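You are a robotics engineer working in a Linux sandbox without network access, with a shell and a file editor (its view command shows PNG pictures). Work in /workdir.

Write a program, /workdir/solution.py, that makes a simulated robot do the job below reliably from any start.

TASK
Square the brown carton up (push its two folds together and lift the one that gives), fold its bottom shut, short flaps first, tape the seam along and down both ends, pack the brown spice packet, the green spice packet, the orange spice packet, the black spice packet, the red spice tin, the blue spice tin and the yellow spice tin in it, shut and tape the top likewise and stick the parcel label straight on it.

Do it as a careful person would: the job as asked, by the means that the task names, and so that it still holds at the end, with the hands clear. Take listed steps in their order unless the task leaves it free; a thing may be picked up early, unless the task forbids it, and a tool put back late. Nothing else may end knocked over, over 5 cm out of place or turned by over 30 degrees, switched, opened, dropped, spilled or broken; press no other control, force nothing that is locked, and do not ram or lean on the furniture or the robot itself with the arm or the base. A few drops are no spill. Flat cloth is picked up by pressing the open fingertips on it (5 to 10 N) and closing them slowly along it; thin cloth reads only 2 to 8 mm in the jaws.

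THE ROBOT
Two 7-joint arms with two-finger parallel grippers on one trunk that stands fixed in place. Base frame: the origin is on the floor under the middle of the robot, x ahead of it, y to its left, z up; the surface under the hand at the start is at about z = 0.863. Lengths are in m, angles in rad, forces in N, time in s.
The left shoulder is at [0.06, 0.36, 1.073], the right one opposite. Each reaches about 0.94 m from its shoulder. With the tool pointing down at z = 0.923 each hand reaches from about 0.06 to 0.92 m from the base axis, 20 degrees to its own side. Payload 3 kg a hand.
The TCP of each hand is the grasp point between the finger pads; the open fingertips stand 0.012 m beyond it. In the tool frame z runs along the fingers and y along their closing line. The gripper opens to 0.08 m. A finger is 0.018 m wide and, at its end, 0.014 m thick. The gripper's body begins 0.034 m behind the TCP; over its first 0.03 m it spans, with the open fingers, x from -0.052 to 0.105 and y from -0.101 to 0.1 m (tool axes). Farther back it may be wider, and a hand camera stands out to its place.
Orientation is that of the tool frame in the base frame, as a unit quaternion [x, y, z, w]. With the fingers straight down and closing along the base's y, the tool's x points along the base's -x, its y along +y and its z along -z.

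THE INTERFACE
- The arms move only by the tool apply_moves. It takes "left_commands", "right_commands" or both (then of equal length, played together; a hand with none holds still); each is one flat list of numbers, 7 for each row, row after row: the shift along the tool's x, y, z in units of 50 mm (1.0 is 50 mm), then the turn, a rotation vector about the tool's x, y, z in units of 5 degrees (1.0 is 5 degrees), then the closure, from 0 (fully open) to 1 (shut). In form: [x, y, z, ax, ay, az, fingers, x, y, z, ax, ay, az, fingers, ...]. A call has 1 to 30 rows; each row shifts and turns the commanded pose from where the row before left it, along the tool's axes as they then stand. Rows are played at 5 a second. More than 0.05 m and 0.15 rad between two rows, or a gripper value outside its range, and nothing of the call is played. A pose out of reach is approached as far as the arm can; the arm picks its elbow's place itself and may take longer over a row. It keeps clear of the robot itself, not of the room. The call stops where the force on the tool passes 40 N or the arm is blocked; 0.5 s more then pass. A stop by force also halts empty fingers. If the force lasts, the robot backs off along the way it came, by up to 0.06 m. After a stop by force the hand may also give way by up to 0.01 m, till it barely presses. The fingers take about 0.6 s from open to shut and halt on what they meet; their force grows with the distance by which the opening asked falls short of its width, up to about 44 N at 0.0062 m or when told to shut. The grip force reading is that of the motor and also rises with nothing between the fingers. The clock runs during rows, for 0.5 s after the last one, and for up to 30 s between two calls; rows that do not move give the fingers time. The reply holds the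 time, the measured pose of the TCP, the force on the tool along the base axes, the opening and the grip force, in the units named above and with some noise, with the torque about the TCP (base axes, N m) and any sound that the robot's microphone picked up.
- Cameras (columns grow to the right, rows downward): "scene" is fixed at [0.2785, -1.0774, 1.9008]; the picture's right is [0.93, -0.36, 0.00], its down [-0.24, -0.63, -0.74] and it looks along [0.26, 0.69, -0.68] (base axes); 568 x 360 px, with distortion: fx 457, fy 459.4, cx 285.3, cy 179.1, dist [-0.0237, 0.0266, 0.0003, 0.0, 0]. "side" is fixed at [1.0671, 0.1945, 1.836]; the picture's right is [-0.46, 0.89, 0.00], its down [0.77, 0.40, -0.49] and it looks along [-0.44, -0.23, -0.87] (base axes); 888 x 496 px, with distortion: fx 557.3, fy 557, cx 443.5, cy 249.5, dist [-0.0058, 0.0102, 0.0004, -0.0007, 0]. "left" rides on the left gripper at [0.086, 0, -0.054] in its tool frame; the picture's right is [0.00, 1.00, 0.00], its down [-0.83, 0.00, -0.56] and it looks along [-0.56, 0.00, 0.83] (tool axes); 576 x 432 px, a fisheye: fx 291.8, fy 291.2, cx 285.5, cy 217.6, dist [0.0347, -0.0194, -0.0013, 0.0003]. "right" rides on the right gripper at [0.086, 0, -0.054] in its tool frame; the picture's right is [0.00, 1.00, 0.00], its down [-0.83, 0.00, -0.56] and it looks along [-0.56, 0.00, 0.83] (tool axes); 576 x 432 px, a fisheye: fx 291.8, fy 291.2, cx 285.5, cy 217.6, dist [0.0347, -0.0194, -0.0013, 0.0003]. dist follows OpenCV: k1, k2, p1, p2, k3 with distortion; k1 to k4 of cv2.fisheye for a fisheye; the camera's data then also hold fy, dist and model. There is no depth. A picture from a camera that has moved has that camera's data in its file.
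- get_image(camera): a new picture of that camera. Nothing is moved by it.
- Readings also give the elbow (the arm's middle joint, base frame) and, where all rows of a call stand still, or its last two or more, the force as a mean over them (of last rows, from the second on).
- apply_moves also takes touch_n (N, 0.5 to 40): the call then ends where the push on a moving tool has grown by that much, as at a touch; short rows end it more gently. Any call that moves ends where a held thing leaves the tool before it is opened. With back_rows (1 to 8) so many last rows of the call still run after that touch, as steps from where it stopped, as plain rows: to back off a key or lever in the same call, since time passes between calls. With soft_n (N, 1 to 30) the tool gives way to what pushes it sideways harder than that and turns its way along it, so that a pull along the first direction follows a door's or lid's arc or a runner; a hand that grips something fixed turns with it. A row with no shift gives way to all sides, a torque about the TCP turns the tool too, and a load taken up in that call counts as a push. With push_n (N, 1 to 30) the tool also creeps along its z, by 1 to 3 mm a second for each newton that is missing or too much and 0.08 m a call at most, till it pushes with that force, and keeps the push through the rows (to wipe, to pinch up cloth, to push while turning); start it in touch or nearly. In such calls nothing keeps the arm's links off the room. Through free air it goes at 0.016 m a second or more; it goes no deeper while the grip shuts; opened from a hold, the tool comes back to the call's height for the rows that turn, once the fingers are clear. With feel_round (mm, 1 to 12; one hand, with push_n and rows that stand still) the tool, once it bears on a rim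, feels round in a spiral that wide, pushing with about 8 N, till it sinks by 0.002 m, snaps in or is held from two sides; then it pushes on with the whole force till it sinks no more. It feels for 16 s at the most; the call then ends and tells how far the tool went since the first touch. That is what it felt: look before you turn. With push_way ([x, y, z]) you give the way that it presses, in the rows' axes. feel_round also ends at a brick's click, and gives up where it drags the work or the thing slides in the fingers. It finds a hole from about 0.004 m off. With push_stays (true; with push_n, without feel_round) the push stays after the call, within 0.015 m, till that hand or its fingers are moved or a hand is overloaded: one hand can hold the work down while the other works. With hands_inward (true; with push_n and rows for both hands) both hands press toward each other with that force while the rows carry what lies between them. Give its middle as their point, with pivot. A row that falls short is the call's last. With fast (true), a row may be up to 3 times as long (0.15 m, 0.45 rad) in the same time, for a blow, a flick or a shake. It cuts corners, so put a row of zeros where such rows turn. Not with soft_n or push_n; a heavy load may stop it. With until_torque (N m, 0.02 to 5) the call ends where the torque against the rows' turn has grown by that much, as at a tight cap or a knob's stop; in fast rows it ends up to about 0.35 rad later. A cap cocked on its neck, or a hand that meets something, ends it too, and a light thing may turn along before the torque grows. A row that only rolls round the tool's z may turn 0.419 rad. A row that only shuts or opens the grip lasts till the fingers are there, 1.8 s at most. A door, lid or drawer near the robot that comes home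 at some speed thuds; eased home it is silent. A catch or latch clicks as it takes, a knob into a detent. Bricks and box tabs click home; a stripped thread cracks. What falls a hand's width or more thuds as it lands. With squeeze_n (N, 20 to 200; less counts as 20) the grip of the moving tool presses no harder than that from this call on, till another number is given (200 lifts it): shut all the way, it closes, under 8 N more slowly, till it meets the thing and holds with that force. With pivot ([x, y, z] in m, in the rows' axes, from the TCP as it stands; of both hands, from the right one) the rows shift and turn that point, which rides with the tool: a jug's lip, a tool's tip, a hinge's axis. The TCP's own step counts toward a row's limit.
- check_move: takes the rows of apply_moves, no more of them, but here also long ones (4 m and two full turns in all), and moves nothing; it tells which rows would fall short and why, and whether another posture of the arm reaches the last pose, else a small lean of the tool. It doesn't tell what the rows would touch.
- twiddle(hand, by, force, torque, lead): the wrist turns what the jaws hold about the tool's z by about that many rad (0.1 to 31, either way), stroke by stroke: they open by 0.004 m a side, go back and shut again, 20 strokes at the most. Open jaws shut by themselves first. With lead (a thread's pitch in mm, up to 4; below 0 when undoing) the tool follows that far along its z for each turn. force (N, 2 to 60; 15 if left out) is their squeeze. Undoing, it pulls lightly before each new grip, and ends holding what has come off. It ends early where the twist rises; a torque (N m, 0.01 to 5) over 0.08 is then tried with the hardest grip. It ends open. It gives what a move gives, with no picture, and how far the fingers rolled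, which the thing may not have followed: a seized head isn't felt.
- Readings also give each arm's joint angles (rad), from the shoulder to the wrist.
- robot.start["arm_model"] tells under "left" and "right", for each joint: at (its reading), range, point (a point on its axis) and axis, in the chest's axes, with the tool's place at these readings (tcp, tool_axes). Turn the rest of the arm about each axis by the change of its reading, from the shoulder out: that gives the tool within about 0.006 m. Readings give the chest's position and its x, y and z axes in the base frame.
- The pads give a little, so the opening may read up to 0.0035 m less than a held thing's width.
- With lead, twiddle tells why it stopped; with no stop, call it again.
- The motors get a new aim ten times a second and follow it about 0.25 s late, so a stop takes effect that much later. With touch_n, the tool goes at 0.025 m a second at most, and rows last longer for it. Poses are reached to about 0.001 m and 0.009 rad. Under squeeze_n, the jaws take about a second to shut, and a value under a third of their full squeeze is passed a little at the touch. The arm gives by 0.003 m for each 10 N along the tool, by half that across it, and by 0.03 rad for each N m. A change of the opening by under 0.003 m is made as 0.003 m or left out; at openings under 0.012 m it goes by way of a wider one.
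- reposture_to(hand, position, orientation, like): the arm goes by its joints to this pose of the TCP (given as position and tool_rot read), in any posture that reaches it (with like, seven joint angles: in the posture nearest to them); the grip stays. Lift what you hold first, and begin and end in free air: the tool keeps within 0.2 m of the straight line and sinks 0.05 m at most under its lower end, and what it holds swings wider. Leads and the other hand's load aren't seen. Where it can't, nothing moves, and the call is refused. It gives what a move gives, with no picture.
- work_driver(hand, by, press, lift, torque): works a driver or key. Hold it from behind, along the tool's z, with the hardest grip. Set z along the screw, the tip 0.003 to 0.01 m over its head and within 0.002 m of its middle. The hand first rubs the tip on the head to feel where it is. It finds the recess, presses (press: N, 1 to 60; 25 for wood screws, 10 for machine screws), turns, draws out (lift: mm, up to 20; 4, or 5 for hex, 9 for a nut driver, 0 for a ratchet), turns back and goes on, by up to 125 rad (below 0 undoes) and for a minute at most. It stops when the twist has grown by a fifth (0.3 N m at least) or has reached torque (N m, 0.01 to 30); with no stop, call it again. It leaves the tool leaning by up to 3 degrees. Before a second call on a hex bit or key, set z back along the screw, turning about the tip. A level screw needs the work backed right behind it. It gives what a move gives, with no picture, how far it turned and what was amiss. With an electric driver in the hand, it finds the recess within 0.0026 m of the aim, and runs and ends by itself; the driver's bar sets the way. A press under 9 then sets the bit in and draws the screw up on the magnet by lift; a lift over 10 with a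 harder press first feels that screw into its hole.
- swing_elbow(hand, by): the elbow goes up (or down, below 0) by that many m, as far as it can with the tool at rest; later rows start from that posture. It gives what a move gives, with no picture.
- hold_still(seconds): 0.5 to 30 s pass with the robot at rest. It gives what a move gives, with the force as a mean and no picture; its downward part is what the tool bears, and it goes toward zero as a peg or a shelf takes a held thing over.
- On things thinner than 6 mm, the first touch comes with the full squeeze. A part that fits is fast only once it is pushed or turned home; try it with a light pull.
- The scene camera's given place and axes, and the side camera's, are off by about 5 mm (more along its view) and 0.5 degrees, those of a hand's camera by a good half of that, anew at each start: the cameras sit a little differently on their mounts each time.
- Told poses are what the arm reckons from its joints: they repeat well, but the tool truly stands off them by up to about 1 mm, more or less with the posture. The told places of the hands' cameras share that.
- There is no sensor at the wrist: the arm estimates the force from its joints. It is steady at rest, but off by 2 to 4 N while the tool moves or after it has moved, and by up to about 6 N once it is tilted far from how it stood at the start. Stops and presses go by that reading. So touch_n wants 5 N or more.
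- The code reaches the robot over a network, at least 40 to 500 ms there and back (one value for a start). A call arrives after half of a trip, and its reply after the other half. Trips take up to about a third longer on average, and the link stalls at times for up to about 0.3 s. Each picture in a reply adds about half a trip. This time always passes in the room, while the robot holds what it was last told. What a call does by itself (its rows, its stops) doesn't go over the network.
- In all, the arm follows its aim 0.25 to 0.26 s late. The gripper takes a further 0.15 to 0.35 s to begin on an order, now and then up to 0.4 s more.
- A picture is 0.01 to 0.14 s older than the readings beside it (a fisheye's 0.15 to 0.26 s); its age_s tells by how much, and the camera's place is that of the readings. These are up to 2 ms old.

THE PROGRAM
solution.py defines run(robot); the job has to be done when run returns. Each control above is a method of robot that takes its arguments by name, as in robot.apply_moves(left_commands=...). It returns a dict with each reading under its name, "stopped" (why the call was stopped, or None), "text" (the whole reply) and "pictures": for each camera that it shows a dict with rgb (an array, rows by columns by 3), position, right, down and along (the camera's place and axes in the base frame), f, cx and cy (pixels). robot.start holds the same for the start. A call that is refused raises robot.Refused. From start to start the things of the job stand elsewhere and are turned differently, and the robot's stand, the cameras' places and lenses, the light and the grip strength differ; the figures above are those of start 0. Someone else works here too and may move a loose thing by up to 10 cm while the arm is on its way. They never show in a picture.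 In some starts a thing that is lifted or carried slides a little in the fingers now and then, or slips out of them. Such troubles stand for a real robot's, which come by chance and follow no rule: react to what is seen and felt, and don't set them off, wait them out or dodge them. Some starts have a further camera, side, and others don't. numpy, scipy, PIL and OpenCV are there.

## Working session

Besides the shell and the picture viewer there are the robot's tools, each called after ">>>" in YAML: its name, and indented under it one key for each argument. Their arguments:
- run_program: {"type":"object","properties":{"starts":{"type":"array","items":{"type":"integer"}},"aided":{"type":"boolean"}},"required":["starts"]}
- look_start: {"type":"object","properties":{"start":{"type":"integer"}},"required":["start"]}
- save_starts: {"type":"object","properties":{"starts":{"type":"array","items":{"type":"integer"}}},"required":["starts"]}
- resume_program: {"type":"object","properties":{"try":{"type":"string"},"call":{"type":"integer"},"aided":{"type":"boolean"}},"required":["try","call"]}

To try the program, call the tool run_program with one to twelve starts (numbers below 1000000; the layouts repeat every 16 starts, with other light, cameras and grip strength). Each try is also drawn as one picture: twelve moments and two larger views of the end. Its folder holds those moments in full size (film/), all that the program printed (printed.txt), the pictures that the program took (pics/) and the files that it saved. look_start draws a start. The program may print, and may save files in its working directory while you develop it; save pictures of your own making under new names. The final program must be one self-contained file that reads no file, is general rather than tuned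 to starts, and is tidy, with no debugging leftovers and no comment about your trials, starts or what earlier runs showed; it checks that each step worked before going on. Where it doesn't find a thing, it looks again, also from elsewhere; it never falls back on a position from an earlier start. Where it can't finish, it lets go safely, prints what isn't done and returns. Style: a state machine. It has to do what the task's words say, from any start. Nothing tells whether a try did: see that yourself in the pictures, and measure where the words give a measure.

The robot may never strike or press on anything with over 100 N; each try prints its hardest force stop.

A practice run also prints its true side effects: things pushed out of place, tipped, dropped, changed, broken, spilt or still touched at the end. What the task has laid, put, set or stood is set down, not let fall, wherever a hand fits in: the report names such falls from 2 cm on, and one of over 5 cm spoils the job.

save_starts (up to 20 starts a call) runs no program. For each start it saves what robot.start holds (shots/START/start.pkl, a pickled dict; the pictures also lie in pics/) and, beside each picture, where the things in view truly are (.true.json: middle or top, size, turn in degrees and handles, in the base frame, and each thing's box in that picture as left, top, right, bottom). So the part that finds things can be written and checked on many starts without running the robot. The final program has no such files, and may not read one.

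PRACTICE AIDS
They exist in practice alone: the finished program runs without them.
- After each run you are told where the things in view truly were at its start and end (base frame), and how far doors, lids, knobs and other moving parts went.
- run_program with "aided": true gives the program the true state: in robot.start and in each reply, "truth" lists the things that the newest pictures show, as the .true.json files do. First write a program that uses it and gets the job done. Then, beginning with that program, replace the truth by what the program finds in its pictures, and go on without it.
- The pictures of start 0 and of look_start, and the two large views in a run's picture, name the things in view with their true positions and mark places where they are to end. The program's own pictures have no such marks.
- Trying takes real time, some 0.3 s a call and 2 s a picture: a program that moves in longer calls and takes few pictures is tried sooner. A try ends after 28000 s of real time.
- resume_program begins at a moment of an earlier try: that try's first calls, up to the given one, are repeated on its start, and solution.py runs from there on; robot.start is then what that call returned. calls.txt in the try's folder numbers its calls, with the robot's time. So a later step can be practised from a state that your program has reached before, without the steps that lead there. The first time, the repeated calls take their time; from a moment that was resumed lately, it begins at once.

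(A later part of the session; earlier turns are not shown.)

```bash
cd /workdir && cat dev/b_sight.py && cat dev/z_dev.py
```

```text
# ---------------------------------------------------------------- the shapes of things

TABLE = 0.863
HALF_L, HALF_W, FLAP = 0.122, 0.0875, 0.085
ITEMS = ("brown", "green", "orange", "black", "red", "blue", "yellow")
TINS = ITEMS[4:]


def block(x0, x1, y0, y1, z0, z1):
    return np.array([(x, y, z) for z in (z0, z1) for x in (x0, x1) for y in (y0, y1)], float)


def drum(x, y, r, z0, z1):
    return np.array([(x + r * cosd(a), y + r * sind(a), z) for z in (z0, z1) for a in range(0, 360, 20)])


def drawing(*corners):
    """A drawing on the leaning page of the leaflet, from its corners as (sideways, height)."""
    return np.array([(h / 2, -u, h) for u, h in corners])


# A thing is a list of convex parts, each with its colour, in the thing's own axes and above the table.
SHAPES = {
    **{name: [(name, block(-0.035, 0.035, -0.022, 0.022, 0, 0.038))] for name in ITEMS[:4]},
    **{name: [(name, drum(0, 0, 0.0235, 0.008, 0.039))] for name in TINS},
    "flat": [("card", block(-0.206, 0.206, -0.1355, 0.1355, 0, 0.01))],
    "gun": [("red", drum(0.1315, 0.027, 0.036, 0.054, 0.055)), ("red", block(-0.067, 0.067, -0.011, 0.011, 0.016, 0.042))],
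    "feeder": [("dark", block(-0.054, 0.054, -0.059, 0.059, 0, 0.074))],
    "label": [("print", block(-0.057, 0.057, -0.038, 0.038, 0.075, 0.075))],
    "leaflet": [("ink", drawing((-0.146, 0.055), (-0.113, 0.082), (-0.05, 0.062), (-0.052, 0.035), (-0.085, 0.013), (-0.144, 0.033))),
                ("ink", drawing((0.054, 0.014), (0.054, 0.076), (0.151, 0.076), (0.151, 0.014))),
                ("ink", drawing((-0.097, 0.142), (-0.065, 0.158), (-0.005, 0.14), (-0.006, 0.115), (-0.035, 0.097), (-0.094, 0.118)))],
}


def placed(points, pose):
    """Points of a thing in the base frame, for its pose (x, y, yaw)."""
    c, s = cosd(pose[2]), sind(pose[2])
    return np.asarray(points, float) @ [[c, s, 0], [-s, c, 0], [0, 0, 1]] + [pose[0], pose[1], TABLE]


# ---------------------------------------------------------------- sight

# Hue, its spread, and the saturation from which a colour counts in full.
HUES = {"brown": (19, 5, 0.48), "green": (96, 22, 0.33), "orange": (31, 5, 0.6), "red": (1, 8, 0.48),
        "blue": (220, 20, 0.42), "yellow": (48, 7, 0.68), "card": (29, 10, 0.3), "ink": (26, 14, 0.28)}
CELL = 0.004
AREA = np.stack(np.meshgrid(np.arange(0.15, 1.15, CELL), np.arange(-0.85, 0.65, CELL), [TABLE], indexing="ij"), -1)[:, :, 0]


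def ramp(v, none, full):
    return np.clip((v - none) / (full - none), 0, 1)


class View:
    """A picture of a hand camera, with its colours taken relative to those of the bare table."""

    def __init__(self, picture, hand, opening, mount):
        self.picture, self.hand = picture, hand
        self.remount(mount)
        rgb = cv2.GaussianBlur(np.float32(picture["rgb"]), (0, 0), 0.8)
        row, column = np.indices(rgb.shape[:2]) - np.array([picture["cy"], picture["cx"]])[:, None, None]
        aside = abs(column) - 1180 * opening
        finger = (row > 64) & (aside > -10) & (aside < 58 + 1.1 * (row - 64))
        self.hidden = finger | (row > 155) | (np.hypot(row, column) > 1.07 * picture["f"])
        self.maps = {}

        bare = self.sample(rgb, AREA[40:190:3, 70:295:3]).reshape(-1, 3)
        bare = bare[~np.isnan(bare[:, 0])]
        bare = bare[bare.min(1) >= 0.8 * bare.max(1)] if len(bare) > 200 else rgb.reshape(-1, 3)
        white = np.median(bare[bare[:, 1] >= np.median(bare[:, 1])], axis=0)
        self.hue, saturation, self.value = cv2.split(cv2.cvtColor(np.float32(rgb / white), cv2.COLOR_RGB2HSV))
        self.saturation = saturation * self.value / (self.value + 0.04)

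    def remount(self, mount):
        """Corrects the camera's told place by a shift and a small turn in its own axes."""
        told = np.array([self.picture[k] for k in ("right", "down", "along")], float)
        self.eye = self.picture["position"] + mount[:3] @ told
        self.axes = Rotation.from_rotvec(mount[3:]).as_matrix().T @ told
        self.plans = {}

    def cast(self, points):
        """The places on the table that these points hide."""
        return self.eye + (points - self.eye) * ((self.eye[2] - TABLE) / np.maximum(self.eye[2] - points[:, 2:], 0.01))

    def sample(self, image, points):
        """What a picture-sized array holds where the points show, and NaN where they don't."""
        x, y, z = np.moveaxis((points - self.eye) @ self.axes.T, -1, 0)
        c, r = self.picture, np.maximum(np.hypot(x, y), 1e-9)
        angle = np.minimum(np.arctan2(r, z), 1.3)
        scale = angle * np.polyval([*c["dist"][::-1], 1], angle ** 2) / r
        u, v = np.float32(x * scale * c["f"] + c["cx"]), np.float32(y * scale * c["fy"] + c["cy"])
        values = cv2.remap(image, u, v, cv2.INTER_LINEAR, borderMode=cv2.BORDER_REPLICATE)
        values[cv2.remap(self.hidden.view(np.uint8), u, v, cv2.INTER_NEAREST, borderValue=1) > 0] = np.nan
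        return values

    def likeness(self, colour):
        """From 0 to 1 for each pixel."""
        if colour not in self.maps:
            if colour in HUES:
                hue, spread, full = HUES[colour]
                like = np.exp(-0.5 * (wrap(self.hue - hue) / spread) ** 2) * ramp(self.saturation, 0.05, full)
                like = like * (ramp(self.saturation, 0.75, 0.5) if colour == "card" else 1)
            elif colour in ("black", "dark"):
                like = ramp(self.value, 0.75, 0.4) * ramp(self.saturation, 0.45, 0.25)
            elif colour == "pale":
                like = ramp(self.value, 0.35, 0.6) * ramp(self.saturation, 0.28, 0.12)
            else:
                like = 1 - self.likeness("dark")
            self.maps[colour] = np.float32(like)
        return self.maps[colour]

    def contrast(self, colour, corners, reach):
        """Round the outline of a convex part: by how much more of its colour there is just inside than just outside."""
        flat = self.cast(corners)
        hull = flat[cv2.convexHull(np.float32(flat[:, :2]), returnPoints=False)[:, 0]]
        edges = np.roll(hull, -1, axis=0) - hull
        lengths = np.linalg.norm(edges, axis=1) + 1e-9
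        ends = np.cumsum(lengths)
        along = (np.arange(90) + 0.5) / 90 * ends[-1]
        k = np.searchsorted(ends, along)
        way = edges[k] / lengths[k, None]
        points = hull[k] + way * (along - ends[k] + lengths[k])[:, None]
        offsets = reach * np.array([-7, -5, -3, -1, 1, 3, 5, 7])[:, None, None] / 8
        values = self.sample(self.likeness(colour), points + offsets * (way[:, [1, 0, 2]] * [1, -1, 0]))
        steps = values[:4].mean(0) - values[4:].mean(0)
        return steps[~np.isnan(steps)]


def plan(views, colour, height):
    """A map, seen from above, of where a colour shows at some height over the table."""
    for v in views:
        if (colour, height) not in v.plans:
            v.plans[colour, height] = v.sample(v.likeness(colour), AREA + height * Z)
    maps = np.array([v.plans[colour, height] for v in views])
    return np.nansum(maps, axis=0) / np.maximum((~np.isnan(maps)).sum(0), 1).astype(np.float32)


def agreement(views, parts, pose, reach=0.005):
    """How well a thing at that pose explains the pictures: near 1 at best, near 0 where it is not there or not in sight."""
    steps = np.concatenate([v.contrast(colour, placed(corners, pose), reach) for colour, corners in parts for v in views])
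    return float(steps.sum() / max(len(steps), 45 * len(parts)))


def refine(views, parts, pose, spread=0.012):
    """The pose near this one that explains the pictures best, and its agreement."""
    size = max(np.ptp(np.vstack([c for _, c in parts])[:, :2], axis=0)) / 2
    for reach in (spread, 0.005):
        simplex = np.vstack([pose, pose + np.diag([reach, reach, math.degrees(reach / size)]) * 0.6])
        best = minimize(lambda p: -agreement(views, parts, p, reach), pose, method="Nelder-Mead",
                        options={"initial_simplex": simplex, "xatol": 0.1, "fatol": 0.001, "maxfev": 90})
        pose = best.x
    return pose, -best.fun


def search(views, parts, yaws, where, count=3):
    """The best pose for a thing among the cells `where`, and its agreement."""
    scores = []
    for yaw in yaws:
        total = 0
        for colour, corners in parts:
            cells = placed(corners, (0, 0, yaw))[:, 1::-1] / CELL
            n = int(abs(cells).max()) + 6
            inside = cv2.fillConvexPoly(np.zeros((2 * n + 1, 2 * n + 1), np.float32), cv2.convexHull(np.int32(np.round(cells + n))), 1)
            round_it = cv2.dilate(inside, np.ones((7, 7))) - inside
            height = round(float(corners[:, 2].max() if len(corners) > 6 else corners[:, 2].mean()), 3)
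            total = total + cv2.filter2D(plan(views, colour, height), -1, inside / inside.sum() - round_it / round_it.sum())
        scores.append(total)
    best, found = np.where(where, np.max(scores, axis=0), -9), []
    for _ in range(count):
        i, j = np.unravel_index(np.argmax(best), best.shape)
        found.append(refine(views, parts, np.array([*AREA[i, j, :2], yaws[np.argmax([s[i, j] for s in scores])]])))
        best[max(i - 10, 0):i + 11, max(j - 10, 0):j + 11] = -9
    return max(found, key=lambda f: f[1])


def find_mounts(views):
    """How the two cameras truly sit on the hands: so that all views agree on where the table's pattern lies."""
    step = 0.0015
    cells = np.stack(np.meshgrid(np.arange(0.25, 0.95, step), np.arange(-0.6, 0.45, step), [TABLE], indexing="ij"), -1)[:, :, 0]
    patterns, bare = [], []
    for v in views:
        value = np.nan_to_num(v.sample(v.value, cells)) + 0.01
        patterns.append(np.uint8(np.clip(128 + 400 * (value / cv2.GaussianBlur(value, (0, 0), 8) - 1), 0, 255)))
        bare.append(cv2.erode(np.uint8(v.sample(v.likeness("pale"), cells) > 0.5), np.ones((25, 25))))
    pairs = []
    for a, b in itertools.combinations(range(len(views)), 2):
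        here = cv2.goodFeaturesToTrack(patterns[a], 40, 0.1, 25, mask=bare[a] & bare[b], blockSize=15)
        if here is not None:
            there, found, _ = cv2.calcOpticalFlowPyrLK(patterns[a], patterns[b], here, None, winSize=(27, 27), maxLevel=2)
            ends = [cells[0, 0] + step * p[found > 0] @ np.array([Y, X]) for p in (here, there)]
            pairs.append([(views[k], (p - views[k].eye) @ views[k].axes.T) for k, p in zip((a, b), ends)])

    def misfit(sigmas):
        mounts = dict(zip(HANDS, sigmas.reshape(2, 6) * np.repeat([0.003, 0.005], 3)))
        for v in views:
            v.remount(mounts[v.hand])
        gaps = [np.subtract(*(v.cast(v.eye + rays @ v.axes) for v, rays in pair))[:, :2].ravel() for pair in pairs]
        return np.concatenate([sigmas, *(g / 0.001 for g in gaps)]), mounts

    return misfit(least_squares(lambda s: misfit(s)[0], np.zeros(12), loss="cauchy").x)[1]

# ---------------- dev harness ----------------
import pickle, json, time, os
STD=('t:','stops so far','left_','right_','chest','left joints allow','right joints allow')
def f3(v,n=3): return '('+','.join('%.*f'%(n,x) for x in v)+')'
LOGF=open('log.txt','w')
def log(*a,**k): print(*a,file=LOGF,flush=True)
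class Log:
    def __init__(s,robot):
        s._r=robot; s.start=robot.start; s.Refused=robot.Refused; s.n=0; s.truth={}; s.take(robot.start); s.quiet=False; s.abort=True; s.shots=[]; s.tag=''
    def take(s,r):
        s.now=r.get('truth',[]) or []
        for t in s.now: s.truth[t['name']]=t
    def brief(s):
        o=[]
        for t in s.now:
            n=t['name'].replace('brown carton','').strip()
            if 'now' in t: o.append('%s=%.1f'%(''.join(w[0] for w in n.split()),t['now']))
            elif n=='': o.append('C%s y%.0f t%.0f'%(f3(t['centre']),t['yaw'],t['tilt']))
        return ' '.join(sorted(o))
    def __getattr__(s,name):
        fn=getattr(s._r,name)
        def call(**kw):
            s.n+=1
            try: r=fn(**kw)
            except s._r.Refused as e:
                log('#%d %s REFUSED %s'%(s.n,name,e)); raise
            if 'truth' in r: s.take(r)
            extra=[l for l in r['text'].split('\n') if not l.startswith(STD) and l!='taken' and l!=r.get('stopped')]
            if name=='get_image':
                s.shots.append(dict(tag=s.tag,hand=kw['camera'],pic={k:v for k,v in r['pictures'][kw['camera']].items() if k!='rgb'},truth=r.get('truth'),n=s.n)); pickle.dump(s.shots,open('shots.pkl','wb'))
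                if not s.quiet: log('#%d img %s %s'%(s.n,kw['camera'],s.brief()))
                return r
            hs=[h for h in HANDS if h+'_commands' in kw or kw.get('hand')==h] or list(HANDS)
            o='#%d %s t%.0f'%(s.n,'' if name=='apply_moves' else name,r.get('t',0))
            if 'left_position' in r:
                for h in hs: o+=' %s%s F%s o%.4f'%(h[0].upper(),f3(r[h+'_position'],4),f3(r[h+'_ft_force'],1),r[h+'_opening'])
            if not s.quiet or r.get('stopped'): log(o,s.brief(),'STOP:'+str(r['stopped'])[:110] if r.get('stopped') else '',' | '.join(extra)[:400],flush=True)
            if s.abort and r.get('stopped') and 'touch_n' not in kw:
                s._r.get_image(camera='scene'); raise RuntimeError('stop')
            return r
        return call

def joints(A): log('   J',A.last['left_joint angles'],A.last['right_joint angles'])
def dump(r):
    for t in r.now:
        if 'spice' not in t['name']: log('  ',{k:v for k,v in t.items() if k not in('box','moves','shut_open','size','handles','axis')})
def look(r,A,hand,eye,at,shoot=True):
    eye,at=np.array(eye,float),np.array(at,float); a=unit(at-eye)
    side=unit(np.cross(a,Z))
    for y in (side,-side):
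        dn=np.cross(a,y)
        z=0.83*a-0.56*dn; x=np.cross(y,z)
        if z[2]<a[2]+1e-6: break
    R=tool(z,x); p=eye-R@[0.086,0,-0.054]
    A.travel(**{hand:[(p,R)]})
    if shoot: return r.get_image(camera=hand)
```

```bash
cd /workdir && cat dev/old_job.txt
```

```text
TABLE = 0.863
SIDE = {"left": 1, "right": -1}
HALF_L, HALF_W, FLAP = 0.122, 0.0875, 0.085


def sind(a):
    return math.sin(math.radians(a))


def cosd(a):
    return math.cos(math.radians(a))


class Box:
    """The standing carton: its middle, the direction d of its seam, and the height of its upper long creases."""

    def __init__(self, centre, azimuth, height):
        self.centre, self.azimuth, self.height = np.array([*centre[:2], TABLE]), azimuth, height
        self.d = turn(Z, azimuth) @ X
        self.s = np.cross(self.d, Z)

    def distance(self, points):
        """How far the nearest of some points lies outside the walls, seen from above."""
        v = np.asarray(points)[..., :2] - self.centre[:2]
        return np.hypot(np.maximum(abs(v @ self.d[:2]) - HALF_L, 0), np.maximum(abs(v @ self.s[:2]) - HALF_W, 0)).min()

    def at(self, along, across, up):
        return self.centre + along * self.d + across * self.s + (self.height + up) * Z


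HAND_OUTLINE = np.array([(x, y, 0) for x, w in ((0.105, 0.015), (0.06, 0.015), (0.042, 0.09), (0.042, 0.045), (0, 0.101), (-0.042, 0.09), (-0.042, 0.045), (-0.052, 0.016)) for y in (-w, w)])
GRIP = np.array([0.05, 0.0, -0.002])
ROLLER = np.array([0.2355, -0.032, 0.0])
GUN_TOOL = tool(-Z, -X)


class Job:
    def __init__(self, robot):
        self.robot = robot
        self.arms = Arms(robot)

    def both(self, path, **kw):
        return self.arms.move(**{h: path(h, SIDE[h]) for h in HANDS}, **kw)

    def pinch_pose(self, box, k, up):
        return box.at(k * HALF_L, 0, FLAP - 0.004 + up), tool(-Z, k * box.s)

    def turn_box(self, box, goal):
        self.both(lambda h, k: [(*self.pinch_pose(box, k, 0.035), 0.06), self.pinch_pose(box, k, -0.015)])
        self.both(lambda h, k: [(None, None, 0.0)] * 3)
        ways = [Box(box.centre + (goal.centre - box.centre) * t, box.azimuth + (goal.azimuth - box.azimuth) * t, box.height) for t in np.linspace(0, 1, 8)]
        self.both(lambda h, k: [self.pinch_pose(b, k, -0.007) for b in ways] + [self.pinch_pose(goal, k, -0.0155)], speed=0.08, spin=0.5)
        self.both(lambda h, k: [(None, None, 0.06)] * 2 + [(*self.pinch_pose(goal, k, 0.03), 0.08)])

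    def short_pose(self, box, k, inside, up):
        """Open hand at one end, with its inner fingertip that far inside the wall and over the crease."""
        tilt = 0 if k > 0 else np.interp(up, [0.05, 0.1], [0, 14])
        R = tool(-Z * cosd(tilt) + k * box.d * sind(tilt), k * box.s)
        inward = R[:, 1] * np.sign(R[:, 1] @ (-k * box.d))
        return box.at(k * (HALF_L - inside), 0, up - 0.0035) - 0.047 * inward - 0.012 * R[:, 2], R

    def fold_short(self, box):
        def poses(inside, up):
            return {h: (*self.short_pose(box, k, inside, up), 0.08) for h, k in SIDE.items()}
        self.arms.sweep(poses, [(-0.03, 0.1), (-0.03, 0.05)])
        self.arms.sweep(poses, [(-0.03, 0.05), (0.024, 0.05), (0.024, -0.014)], speed=0.06)
        self.robot.hold_still(seconds=4)
        self.arms.sweep(poses, [(0.024, -0.014), (0.024, 0.04), (0.01, 0.11)], speed=0.08)

    def long_pose(self, box, k, inside, up, along=0.0):
        R = tool(-Z * cosd(30) - k * box.s * sind(30), k * box.s)
        return box.at(along, k * (HALF_W - inside), up) - R @ [-0.009, 0, 0.012], R

    def swing_long(self, box, hand):
        def poses(g):
            r = np.interp(g, [0, 35, 90], [0.078, 0.057, 0.052])
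            off = 0.002 + 0.018 * max(0, sind(g - 60))
            return {hand: self.long_pose(box, SIDE[hand], r * sind(g) - off * cosd(g), r * cosd(g) + off * sind(g))}
        self.arms.sweep(poses, [-12, 35, 60, 93], speed=0.05)

    def fold_long(self, box):
        def middle(up):
            return box.at(0, 0.045, up + 0.012), tool(-Z, box.s)
        self.arms.move(left=[middle(0.11), middle(0.05)], right=[self.long_pose(box, -1, -0.05, 0.11), self.long_pose(box, -1, -0.02, 0.076)])
        self.arms.move(left=[middle(-0.012)], speed=0.05)
        self.swing_long(box, "right")
        self.arms.move(left=[middle(0.1), self.long_pose(box, 1, -0.035, 0.11), self.long_pose(box, 1, -0.02, 0.076)])
        self.swing_long(box, "left")
        self.robot.hold_still(seconds=2)
        self.both(lambda h, k: [self.long_pose(box, k, i, u) for i, u in ((0.04, 0.035), (-0.02, 0.07), (-0.05, 0.1))], speed=0.08)

    def hold_pose(self, box, up):
        R = tool(-Z * cosd(20) - box.d * sind(20), box.d)
        return box.at(0.075, 0, up) - R @ [0.009, 0, 0.012], R

    def hold_flaps(self, box):
        self.arms.move(left=[(*self.hold_pose(box, 0.1), 0.075)])
        self.arms.move(left=[self.hold_pose(box, 0.05), (*self.hold_pose(box, 0.035), 0.055), (*self.hold_pose(box, 0.02), 0.04), self.hold_pose(box, -0.002)], speed=0.05)
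        self.arms.press('left', -Z, 14)

    def gun_pose(self, box, along, up, lean, across=0.0):
        ex, ey = -Z * cosd(lean) - box.d * sind(lean), -box.d * cosd(lean) + Z * sind(lean)
        G = np.column_stack([ex, ey, np.cross(ex, ey)])
        return box.at(along, across, up) + G @ (GRIP - ROLLER), G @ GUN_TOOL

    def tape(self, box):
        A = self.arms

        def roll(keys, **kw):
            return A.sweep(lambda along, up, lean: {"right": self.gun_pose(box, along, up, lean)}, keys, **kw)

        def bear(along, up, lean, give):
            roll([(along, up, lean)] * 3)
            free = A.force("right")[2]
            for _ in range(12):
                push = A.force("right")[2] - free
                if push > 6.5:
                    break
                up -= min(8 - push, 6) * give
                roll([(along, up, lean)] * 3)
            return up
        A.travel(right=[([0.52, -0.3, 1.2], None), ([0.55, -0.2, 1.25], self.gun_pose(box, 0, 0, 90)[1]), self.gun_pose(box, -0.2, 0.15, 45)])
        roll([(-0.2, 0.15, 45), (-0.16, 0.06, -5), (-0.15, -0.065, -5)])
        A.trim("right")
        roll([(-0.15, -0.065, -5), (-0.128, -0.065, -5), (-0.128, -0.065, -5), (-0.128, -0.005, -5), (-0.134, 0.008, -5)], speed=0.04)
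        roll([(-0.134, 0.008, -5), (-0.129, 0.018, 0), (-0.113, 0.018, 22)])
        up = bear(-0.113, 0.018, 22, 0.00022)
        roll([(-0.113, up, 22), (-0.045, up, 22)], speed=0.05)
        A.move(left=[self.hold_pose(box, 0.03), (*self.long_pose(box, 1, 0.04, 0.045, 0.07), 0.08), self.long_pose(box, 1, 0.04, 0.03, 0.03), self.long_pose(box, 1, 0.04, 0.014, 0.03)], speed=0.1)
        A.press("left", -Z, 18)
        roll([(-0.045, up, 22), (-0.045, up + 0.002, 26), (-0.045, up + 0.002, 56)])
        up = bear(-0.045, up + 0.002, 56, 0.0005)
        roll([(-0.045, up, 56), (0.115, up, 56)], speed=0.05)
        roll([(0.115, up, 56), (0.122, up + 0.003, 56), (0.13, 0.014, 56), (0.142, 0.01, 56), (0.143, -0.008, 56)], speed=0.04)
        roll([(0.143, -0.008, 56), (0.129, -0.008, 56), (0.129, -0.065, 56)], speed=0.04)
        roll([(0.129, -0.065, 56), (0.15, -0.065, 56), (0.16, 0.06, 56)], speed=0.1)

    def take_gun(self, origin, yaw):
        A, G = self.arms, turn(Z, yaw)
        g, R = origin + G @ GRIP, G @ GUN_TOOL
        A.travel(right=[(g + 0.2 * Z, R, 0.05), (g + 0.05 * Z, R)])
        A.trim("right")
        A.go("right", g)
        A.move(right=[(None, None, 0.0)] * 4, squeeze_n=200)
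        A.move(right=[(g + 0.03 * Z, R), (g + 0.25 * Z, R)], speed=0.1)

    def return_gun(self, box, origin, yaw):
        A, G = self.arms, turn(Z, yaw)
        g, R = origin + G @ GRIP, G @ GUN_TOOL
        A.travel(right=[self.gun_pose(box, 0.15, 0.1, 70), ([0.45, -0.2, 1.25], self.gun_pose(box, 0, 0, 90)[1]), ([0.5, -0.33, 1.2], R), (g + 0.03 * Z, R)])
        A.trim("right")
        A.go("right", g + 0.001 * Z, speed=0.04)
        A.move(right=[(None, None, 0.05)] * 3 + [(g + 0.15 * Z, R)])

    def side_pose(self, box, k, gap, height, roll, tilt):
        R = tool(-k * box.s, turn(box.s, roll) @ -Z) @ turn(Y, tilt)
        return box.centre + k * (0.089 + gap + 0.009 * abs(sind(tilt))) * box.s + height * Z - 0.012 * R[:, 2], R

    def turn_over(self, box):
        def poses(gap, height, roll, tilt):
            return {h: (*self.side_pose(box, k, gap, height, roll, tilt), 0.08) for h, k in SIDE.items()}
        A = self.arms
        A.sweep(poses, [(0.07, 0.27, 0, 90), (0.05, 0.16, 0, 25), (0.015, 0.12, 0, 25)])
        A.trim(*HANDS)
        A.sweep(poses, [(0.015, 0.12, 0, 25), (-0.004, 0.12, 0, 25)], speed=0.03)
        A.sweep(poses, [(-0.004, 0.12, 0, 25), (-0.004, 0.19, 0, 0)], speed=0.06, spin=0.4)
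        self.robot.get_image(camera="scene")
        A.sweep(poses, [(-0.004, 0.19, 0, 0), (-0.004, 0.19, 90, 0)], spin=0.5)
        self.robot.get_image(camera="scene")
        A.sweep(poses, [(-0.004, 0.19, 90, 0), (-0.004, 0.19, 180, 0)], spin=0.5)
        A.sweep(poses, [(-0.004, 0.19, 180, 0), (-0.004, 0.1, 180, -20), (-0.004, 0.075, 180, -20)], speed=0.06, spin=0.4)
        self.robot.get_image(camera="scene")
        A.sweep(poses, [(-0.004, 0.075, 180, -20), (-0.004, 0.068, 180, -20)], speed=0.02)
        A.sweep(poses, [(-0.004, 0.068, 180, -20), (0.04, 0.072, 180, -20), (0.07, 0.2, 180, -30), (0.09, 0.28, 180, -90)], speed=0.1)

    def slot_pose(self, box, lane, tilt, width, level=0.0):
        """Hand in the carton, as far toward one end as its body allows, with the item it holds just above the floor."""
        R = tool(-Z * cosd(tilt) + box.d * sind(tilt), -lane * box.s)
        t = abs(tilt)
        along = math.copysign(0.116 - 0.1 * cosd(t) + 0.034 * sind(t), tilt)
        z = 0.0075 + level + 0.039 * cosd(t) + width / 2 * sind(t)
        return box.at(along, lane * 0.027, z - box.height), R

    def pack(self, box, item, lane, tilt, level=0.0):
        A = self.arms
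        p, yaw, width = item
        goal, Q = self.slot_pose(box, lane, tilt, width, level)
        if level:
            goal = goal - box.d * ((goal - box.centre) @ box.d)
        want = split("left", goal, Q)[6]
        mid = easy_yaw("left", p)
        options = [y for y in (range(-360, 360, 10) if yaw is None else (yaw - 360, yaw - 180, yaw, yaw + 180)) if abs(y - mid) < 150]
        R = down(min(options, key=lambda y: abs(y - want) - 30000 * min(box.distance(p + HAND_OUTLINE @ down(y).T), 0.03)))
        p = np.array([*p[:2], TABLE + 0.038]) + (0 if yaw is None else 0.014) * R[:, 0]
        A.travel(left=[([*p[:2], 1.13], R, width + 0.022), (p + 0.04 * Z, R)])
        A.trim("left")
        A.move(left=[(p, R)], speed=0.06)
        A.move(left=[(None, None, 0.0)] * 4, squeeze_n=20)
        A.travel(left=[([*p[:2], 1.12], R), ([*goal[:2], 1.13], Q)])
        A.trim("left")
        self.robot.get_image(camera="left")
        A.move(left=[(goal + 0.03 * Z, Q)], speed=0.1)
        A.move(left=[(goal, Q)], speed=0.025, touch_n=6)
        joints(A)
        here = A.aim["left"][0]
        A.move(left=[(None, None, width + 0.014)] * 3 + [(here - 0.03 * Q[:, 2] * cosd(tilt), Q)], speed=0.05)
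        A.move(left=[([*goal[:2], 1.12], Q)])
```

```bash
cd /workdir && ls runs && for r in 007 008; do d=$(ls -d runs/$r*); echo "=== $d"; sed -n '/^def run/,$p' $d/solution.py 2>/dev/null || ls $d; done
```

```text
002_start13
003_start13
004_start12
005_start12
006_start12
007_start12
008_start12
009_start12
010_start12
011_start12
012_start12
013_start12
014_start12
015_start12
016_start12
017_start12
018_start12
019_start12
020_start12
021_start12
022_start12
023_start12
024_start12
025_start12
026_start12
027_start12
028_start12
029_start12
030_start12
031_start12
032_start12
033_start12
034_start12
035_start12
036_start12
037_start12
038_start12
039_start12
040_start12
041_start12
043_start16
044_start17
044_start18
044_start19
044_start20
044_start21
044_start22
044_start23
044_start24
045_start18
045_start19
045_start21
045_start24
046_start37
046_start39
046_start41
046_start42
046_start43
046_start44
046_start45
046_start46
046_start47
=== runs/007_start12
def run(robot):
    r=Log(robot); a=Arms(r); T=0.863
    c=r.truth['brown carton']; yaw=c['yaw']; e=turn(Z,yaw)@X; f=np.cross(Z,e)
    C=np.array(c['centre']); C[2]=T
    Lf=C-0.12*e; Rf=C+0.29*e
    RL=tool(-Z,-e); RR=turn(f,-6)@tool(-Z,e)
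    a.move(left=[(Lf-0.02*e+0.15*Z,RL,0.05),(Lf-0.02*e+0.05*Z,RL)],right=[(Rf+0.02*e+0.15*Z,RR,0.05),(Rf+0.02*e+0.05*Z,RR)])
    a.move(left=[(Lf-0.02*e+0.0135*Z,RL)],right=[(Rf+0.02*e+0.015*Z,RR)],speed=0.05)
    r.get_image(camera='scene')
    pl=Lf-0.002*e+0.0135*Z; pr=Rf+0.002*e+0.015*Z
    a.move(left=[(pl,RL)],right=[(pr,RR)],speed=0.02)
    for j in (0.003,0.006,0.009):
        a.move(left=[(pl+j*Z,RL)],right=[(pr+j*Z,RR)],speed=0.01)
    a.move(left=[(pl+0.009*Z,RL)],right=[(pr+0.02*Z,RR)],speed=0.02)
    a.move(left=[(pl+0.004*Z,RL)],right=[(pr+0.04*Z,RR)],speed=0.02)
    a.move(left=[(pl+0.002*Z,RL)],right=[(pr+0.06*Z,RR)],speed=0.02)
    def at(th):
        t=math.radians(th); return pl+(0.009+0.2395+0.171*math.cos(t)+0.0035*math.sin(t)+0.009)*e+(0.171*math.sin(t)-0.006)*Z
    a.move(left=[(pl+0.002*Z,RL)],right=[(at(28),RR)],speed=0.03)
    for th in (35,45,55,62):
        a.move(left=[(pl+0.002*Z,turn(f,-min(17,max(0,th-40)))@RL)],right=[(at(th),RR)],speed=0.04)
    r.get_image(camera='scene'); r.get_image(camera='left'); r.get_image(camera='right')
    for th in (55,45,35,25):
        a.move(right=[(at(th),RR)],speed=0.04)
    r.hold_still(seconds=10)
    r.get_image(camera='scene')
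=== runs/008_start12
def run(robot):
    r=Log(robot); a=Arms(r); T=0.863
    c=r.truth['brown carton']; yaw=c['yaw']; e=turn(Z,yaw)@X; f=np.cross(Z,e)
    C=np.array(c['centre']); C[2]=T
    B=C+0.1195*e+0.0035*Z
    RL=tool(-Z,-e); RR=tool(-Z,e)
    def at(ph):
        tau=float(np.interp(ph,[0,45,60,100,130,150],[0,0,10,36,56,70])); h=float(np.interp(ph,[0,55,65,100,130,150],[0.003,0.003,0.012,0.07,0.115,0.14]))
        g=math.asin(h/0.2395); w=math.radians(ph)-g; t=math.radians(tau)
        A=B+0.2395*(-math.cos(g)*e+math.sin(g)*Z); Cc=B+0.171*(math.cos(w)*e+math.sin(w)*Z)
        pl=A-0.012*(math.cos(t)*e+math.sin(t)*Z); pl[2]=max(pl[2],T+0.0145+0.009*math.sin(t))
        return (pl,turn(f,-tau)@RL),(Cc+0.012*e-0.002*Z,RR)
    def path(p0,p1):
        P=[at(x) for x in np.linspace(p0,p1,int(abs(p1-p0)/2.5)+1)[1:]]
        a.move(left=[p[0] for p in P],right=[p[1] for p in P],speed=0.06); log('   phi',p1)
    seq=[62,70,80,90,100,90,80,70,60,50,40,70,100,115,130,120,110,100,90,80,70]
    for p0,p1 in zip(seq,seq[1:]):
        path(p0,p1)
        if p1 in (100,130): r.get_image(camera='scene')
    r.hold_still(seconds=20)
    r.get_image(camera='scene')
```

```bash
cd /workdir && for r in 009 010 011 012 040 041; do d=$(ls -d runs/$r*); echo "=== $d"; sed -n '/^def run/,$p' $d/solution.py 2>/dev/null || ls $d; done; cat dev/lib.py dev/data.py dev/lg.sh dev/last.sh
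```

```text
=== runs/009_start12
def run(robot):
    r=Log(robot); a=Arms(r); T=0.863
    r.get_image(camera='right')
    for k in range(3): a.go('right',a.aim['right'][0]+0.01*Z,speed=0.02)
    a.go('right',a.aim['right'][0]+0.06*Z,speed=0.05)
    for k in range(3): r.hold_still(seconds=10)
    r.get_image(camera='scene')
=== runs/010_start12
def run(robot):
    r=Log(robot); a=Arms(r); T=0.863
    r.get_image(camera='right')
    for k in range(3): a.go('right',a.aim['right'][0]+0.01*Z,speed=0.02)
    a.go('right',a.aim['right'][0]+0.06*Z,speed=0.05)
    for k in range(3): r.hold_still(seconds=10)
    r.get_image(camera='scene')
=== runs/011_start12
def run(robot):
    r=Log(robot); a=Arms(r); T=0.863
    C=np.array([0.591,0.0,T]); e=turn(Z,-101)@X; b=np.cross(e,Z); ph=math.radians(76.2)
    w=e*math.cos(ph)+Z*math.sin(ph)
    pit=30
    d=-b*math.cos(math.radians(pit))-Z*math.sin(math.radians(pit))
    R=tool(d,Z)
    PL=C-0.1215*e+0.0035*Z+0.11*w+(0.1355-0.014)*b
    PR=PL+0.243*e
    a.go('left',a.aim['left'][0]+0.2*Z-0.02*e)
    a.move(left=[(PL+0.02*b+0.22*Z-0.05*e,tool(-Z,-e),0.08)],right=[(PR+0.02*b+0.22*Z+0.05*e,tool(-Z,e),0.08)])
    a.move(left=[(PL+0.02*b+0.22*Z-0.03*e,tool(-Z,-b))],right=[(PR+0.02*b+0.22*Z+0.03*e,tool(-Z,-b))])
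    log(r.start['left_joint angles'],a.last['left_joint angles'],a.last['right_joint angles'])
    a.move(left=[(PL+0.07*b+0.14*Z,R)],right=[(PR+0.07*b+0.14*Z,R)])
    log(a.last['left_joint angles'],a.last['right_joint angles'])
    a.move(left=[(PL+0.05*b+0.03*Z,R)],right=[(PR+0.05*b+0.03*Z,R)])
    log(a.last['left_joint angles'],a.last['right_joint angles'])
    r.get_image(camera='scene');r.get_image(camera='left')
    a.move(left=[(PL,R)],right=[(PR,R)],speed=0.08)
    r.get_image(camera='left')
    # square while closing
    sh=-0.11*math.cos(ph)*e+0.11*(1-math.sin(ph))*Z
    a.move(left=[(PL,R,0.02),(PL+sh,R,0.008),(PL+sh,R,0.0),(PL+sh,R,0.0)],right=[(PR,R,0.02),(PR+sh,R,0.008),(PR+sh,R,0.0),(PR+sh,R,0.0)],speed=0.05)
    a.move(left=[(None,None)]*4,right=[(None,None)]*4)
    r.get_image(camera='scene');r.get_image(camera='left')
    M=C+0.089*Z
    rel={h:(a.aim[h][0]-M,a.aim[h][1]) for h in HANDS}
    M2=np.array([0.55,0.0,T+0.1355+0.01])
    def at(m,Q): return {h:(m+Q@rel[h][0],Q@rel[h][1]) for h in HANDS}
    steps=[at(M+0.03*Z,np.eye(3))]
    for k in range(1,10):
        t=k/9; ang=90*t
        z=T+0.1355*math.sin(math.radians(ang))+0.089*math.cos(math.radians(ang))+0.025
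        m=M+(M2-M)*t; m[2]=z
        steps.append(at(m,turn(Z,11*t)@turn(e,-ang)))
    for s in (steps[:1],steps[1:4],steps[4:7],steps[7:]):
        a.move(**{h:[q[h] for q in s] for h in HANDS},speed=0.08,spin=0.4)
        log(a.last['left_joint angles'],a.last['right_joint angles'])
        r.get_image(camera='scene')
    a.move(**{h:[(a.aim[h][0]-0.022*Z,None)] for h in HANDS},speed=0.03)
    r.get_image(camera='scene');r.get_image(camera='left')
    log(json.dumps([{k:v for k,v in t.items() if k!='box'} for t in r.truth.values() if 'carton' in t['name']]))
=== runs/012_start12
def run(robot):
    r=Log(robot); a=Arms(r); T=0.863
    C=np.array([0.591,0.0,T]); e=turn(Z,-101)@X; b=np.cross(e,Z); ph=math.radians(76.2)
    w=e*math.cos(ph)+Z*math.sin(ph)
    pit=45
    d=-b*math.cos(math.radians(pit))-Z*math.sin(math.radians(pit))
    R=tool(d,Z)
    PL=C-0.1215*e+0.0035*Z+0.12*w+(0.1355-0.010)*b
    PR=PL+0.243*e
    J=lambda: log(a.last['left_joint angles'],a.last['right_joint angles'])
    a.go('left',a.aim['left'][0]+0.2*Z-0.02*e)
    a.move(left=[(PL+0.02*b+0.22*Z-0.05*e,tool(-Z,-e),0.08)],right=[(PR+0.02*b+0.22*Z+0.05*e,tool(-Z,e),0.08)])
    a.move(left=[(PL+0.02*b+0.22*Z-0.03*e,tool(-Z,-b))],right=[(PR+0.02*b+0.22*Z+0.03*e,tool(-Z,-b))])
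    a.move(left=[(PL+0.04*b+0.10*Z,R)],right=[(PR+0.04*b+0.10*Z,R)])
    J()
    a.move(left=[(PL+0.035*b+0.02*Z,R)],right=[(PR+0.035*b+0.02*Z,R)])
    J()
    r.get_image(camera='scene');r.get_image(camera='left')
    a.move(left=[(PL,R)],right=[(PR,R)],speed=0.08)
    J()
    # square while closing
    sh=-0.12*math.cos(ph)*e+0.12*(1-math.sin(ph))*Z
    a.move(left=[(PL,R,0.02),(PL+sh,R,0.008),(PL+sh,R,0.0),(PL+sh,R,0.0)],right=[(PR,R,0.02),(PR+sh,R,0.008),(PR+sh,R,0.0),(PR+sh,R,0.0)],speed=0.05)
    a.move(left=[(None,None)]*4,right=[(None,None)]*4)
    r.get_image(camera='scene');r.get_image(camera='left')
    M=C+0.089*Z
    rel={h:(a.aim[h][0]-M,a.aim[h][1]) for h in HANDS}
    M2=np.array([0.50,-0.03,T+0.1355+0.01])
    def at(m,Q): return {h:(m+Q@rel[h][0],Q@rel[h][1]) for h in HANDS}
    steps=[at(M+0.03*Z,np.eye(3))]
    for k in range(1,10):
        t=k/9; ang=90*t
        z=T+0.1355*math.sin(math.radians(ang))+0.089*math.cos(math.radians(ang))+0.025
        m=M+(M2-M)*t; m[2]=z
        steps.append(at(m,turn(Z,11*t)@turn(e,-ang)))
    for s in (steps[:1],steps[1:4],steps[4:7],steps[7:]):
        a.move(**{h:[q[h] for q in s] for h in HANDS},speed=0.08,spin=0.4)
        J()
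        r.get_image(camera='scene')
    a.move(**{h:[(a.aim[h][0]-0.022*Z,None)] for h in HANDS},speed=0.03)
    r.get_image(camera='scene');r.get_image(camera='left')
    for t in r.truth.values():
        if 'carton' in t['name']: log({k:v for k,v in t.items() if k not in('box','moves','shut_open')})
=== runs/040_start12
def run(robot):
    r=Log(robot); j=Job(r); A=j.arms
    f=turn(Z,-3)@X; c=np.array([0.671,-0.505,0.938]); tip=c-(0.057-0.013)*f
    A.travel(right=[([0.6,-0.45,1.12],down()),(*lab(tip-0.04*f+0.06*Z,f,45),0.04),lab(tip-0.04*f,f,45)]); joints(A)
    look(r,A,'left',[0.6,-0.16,1.1],[0.65,-0.5,0.95],False); joints(A)
    A.trim('right')
    A.move(right=[lab(tip,f,45)],speed=0.05)
    r.get_image(camera='right'); r.get_image(camera='left')
    A.move(right=[(None,None,0.0)]*5)
    r.get_image(camera='right'); dump(r)
    A.move(right=[lab(tip+0.015*Z,f,45)],speed=0.03)
    r.get_image(camera='right')
    A.move(right=[lab(tip+0.04*Z,f,45)],speed=0.03)
    r.get_image(camera='right')
    A.move(right=[lab(tip+0.12*Z,f,45)],speed=0.05)
    r.hold_still(seconds=1)
    r.get_image(camera='right'); r.get_image(camera='left'); dump(r)
=== runs/041_start12
def run(robot):
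    r=Log(robot); j=Job(r); A=j.arms
    A.grip['right']=1.0
    box=Box((0.537,0.018),170.3,0.105); f=-box.d
    F=box.at(-0.052,-0.04,0)
    look(r,A,'left',[0.6,0.3,1.09],[0.53,0,0.97],False)
    A.travel(right=[lab(np.array([0.58,-0.4,1.13]),X,45),lab(F-0.059*f+0.14*Z,f,45)],speed=0.15); joints(A)
    A.trim('right')
    r.get_image(camera='left'); dl(r)
    A.move(right=[lab(F-0.059*f+0.083*Z,f,45)],speed=0.04)
    r.get_image(camera='left'); dl(r)
    A.move(right=[lab(F-0.078*f+0.06*Z,f,45),lab(F-0.087*f+0.042*Z,f,45)],speed=0.03)
    r.get_image(camera='left'); dl(r)
    A.move(right=[lab(F-0.0915*f+0.028*Z,f,48),lab(F-0.092*f+0.019*Z,f,50)],speed=0.02)
    r.get_image(camera='left'); r.get_image(camera='right'); dl(r)
    A.move(right=[(None,None,0.014)]*4)
    r.get_image(camera='right'); dl(r)
    A.move(right=[lab(F-0.12*f+0.03*Z,f,50)],speed=0.03)
    r.get_image(camera='right'); dl(r)
    A.move(right=[lab(F-0.15*f+0.07*Z,f,50)],speed=0.05)
    r.get_image(camera='left'); dl(r)
import glob,sys
sys.path.insert(0,'/workdir/dev')
exec(''.join(open(f).read() for f in sorted(glob.glob('/workdir/dev/[a-y]_*.py'))))
import pickle,glob,os,numpy as np
from PIL import Image
def shots(d):
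    S=pickle.load(open(d+'/shots.pkl','rb'))
    F=sorted((f for f in glob.glob(d+'/pics/*.png') if not os.path.basename(f).startswith('000_')),key=lambda f:int(os.path.basename(f).split('_')[0]))
    F=F[len(F)-len(S):] if len(F)>=len(S) else F
    for s,f in zip(S,F):
        assert f.endswith(s['hand']+'.png'),(f,s['hand'])
        s['file']=f
    return S
def pic(s): return dict(s['pic'],rgb=np.array(Image.open(s['file']).convert('RGB')))
RUNS=[os.path.dirname(f) for f in sorted(glob.glob('/workdir/runs/04[346]_*/shots.pkl'))]
def truth(S,tags=('near','far','yawed','gun','label')):
    T={}
    for s in S:
        if s['tag'] not in tags: break
        for t in s['truth'] or []:
            if 'centre' in t:
                k=T.setdefault(t['name'],[])
                if not any(np.linalg.norm(np.subtract(t['centre'],u['centre']))<0.004 for u in k): k.append(t)
    return T
#!/bin/bash
# compact log of a run: lg.sh [run] 
d=${1:-$(/workdir/dev/last.sh)}
cat $d/log.txt | sed 's/[a-z]*f=-\?0.0 *//g; s/ [blr]w=[0-9.]*\( .*[lr]w=\)/\1/; s/ lw=[0-9.]*\( .*rw=\)/\1/' | cut -c1-${W:-230}
#!/bin/bash
ls -d /workdir/runs/* | sort | tail -1
```

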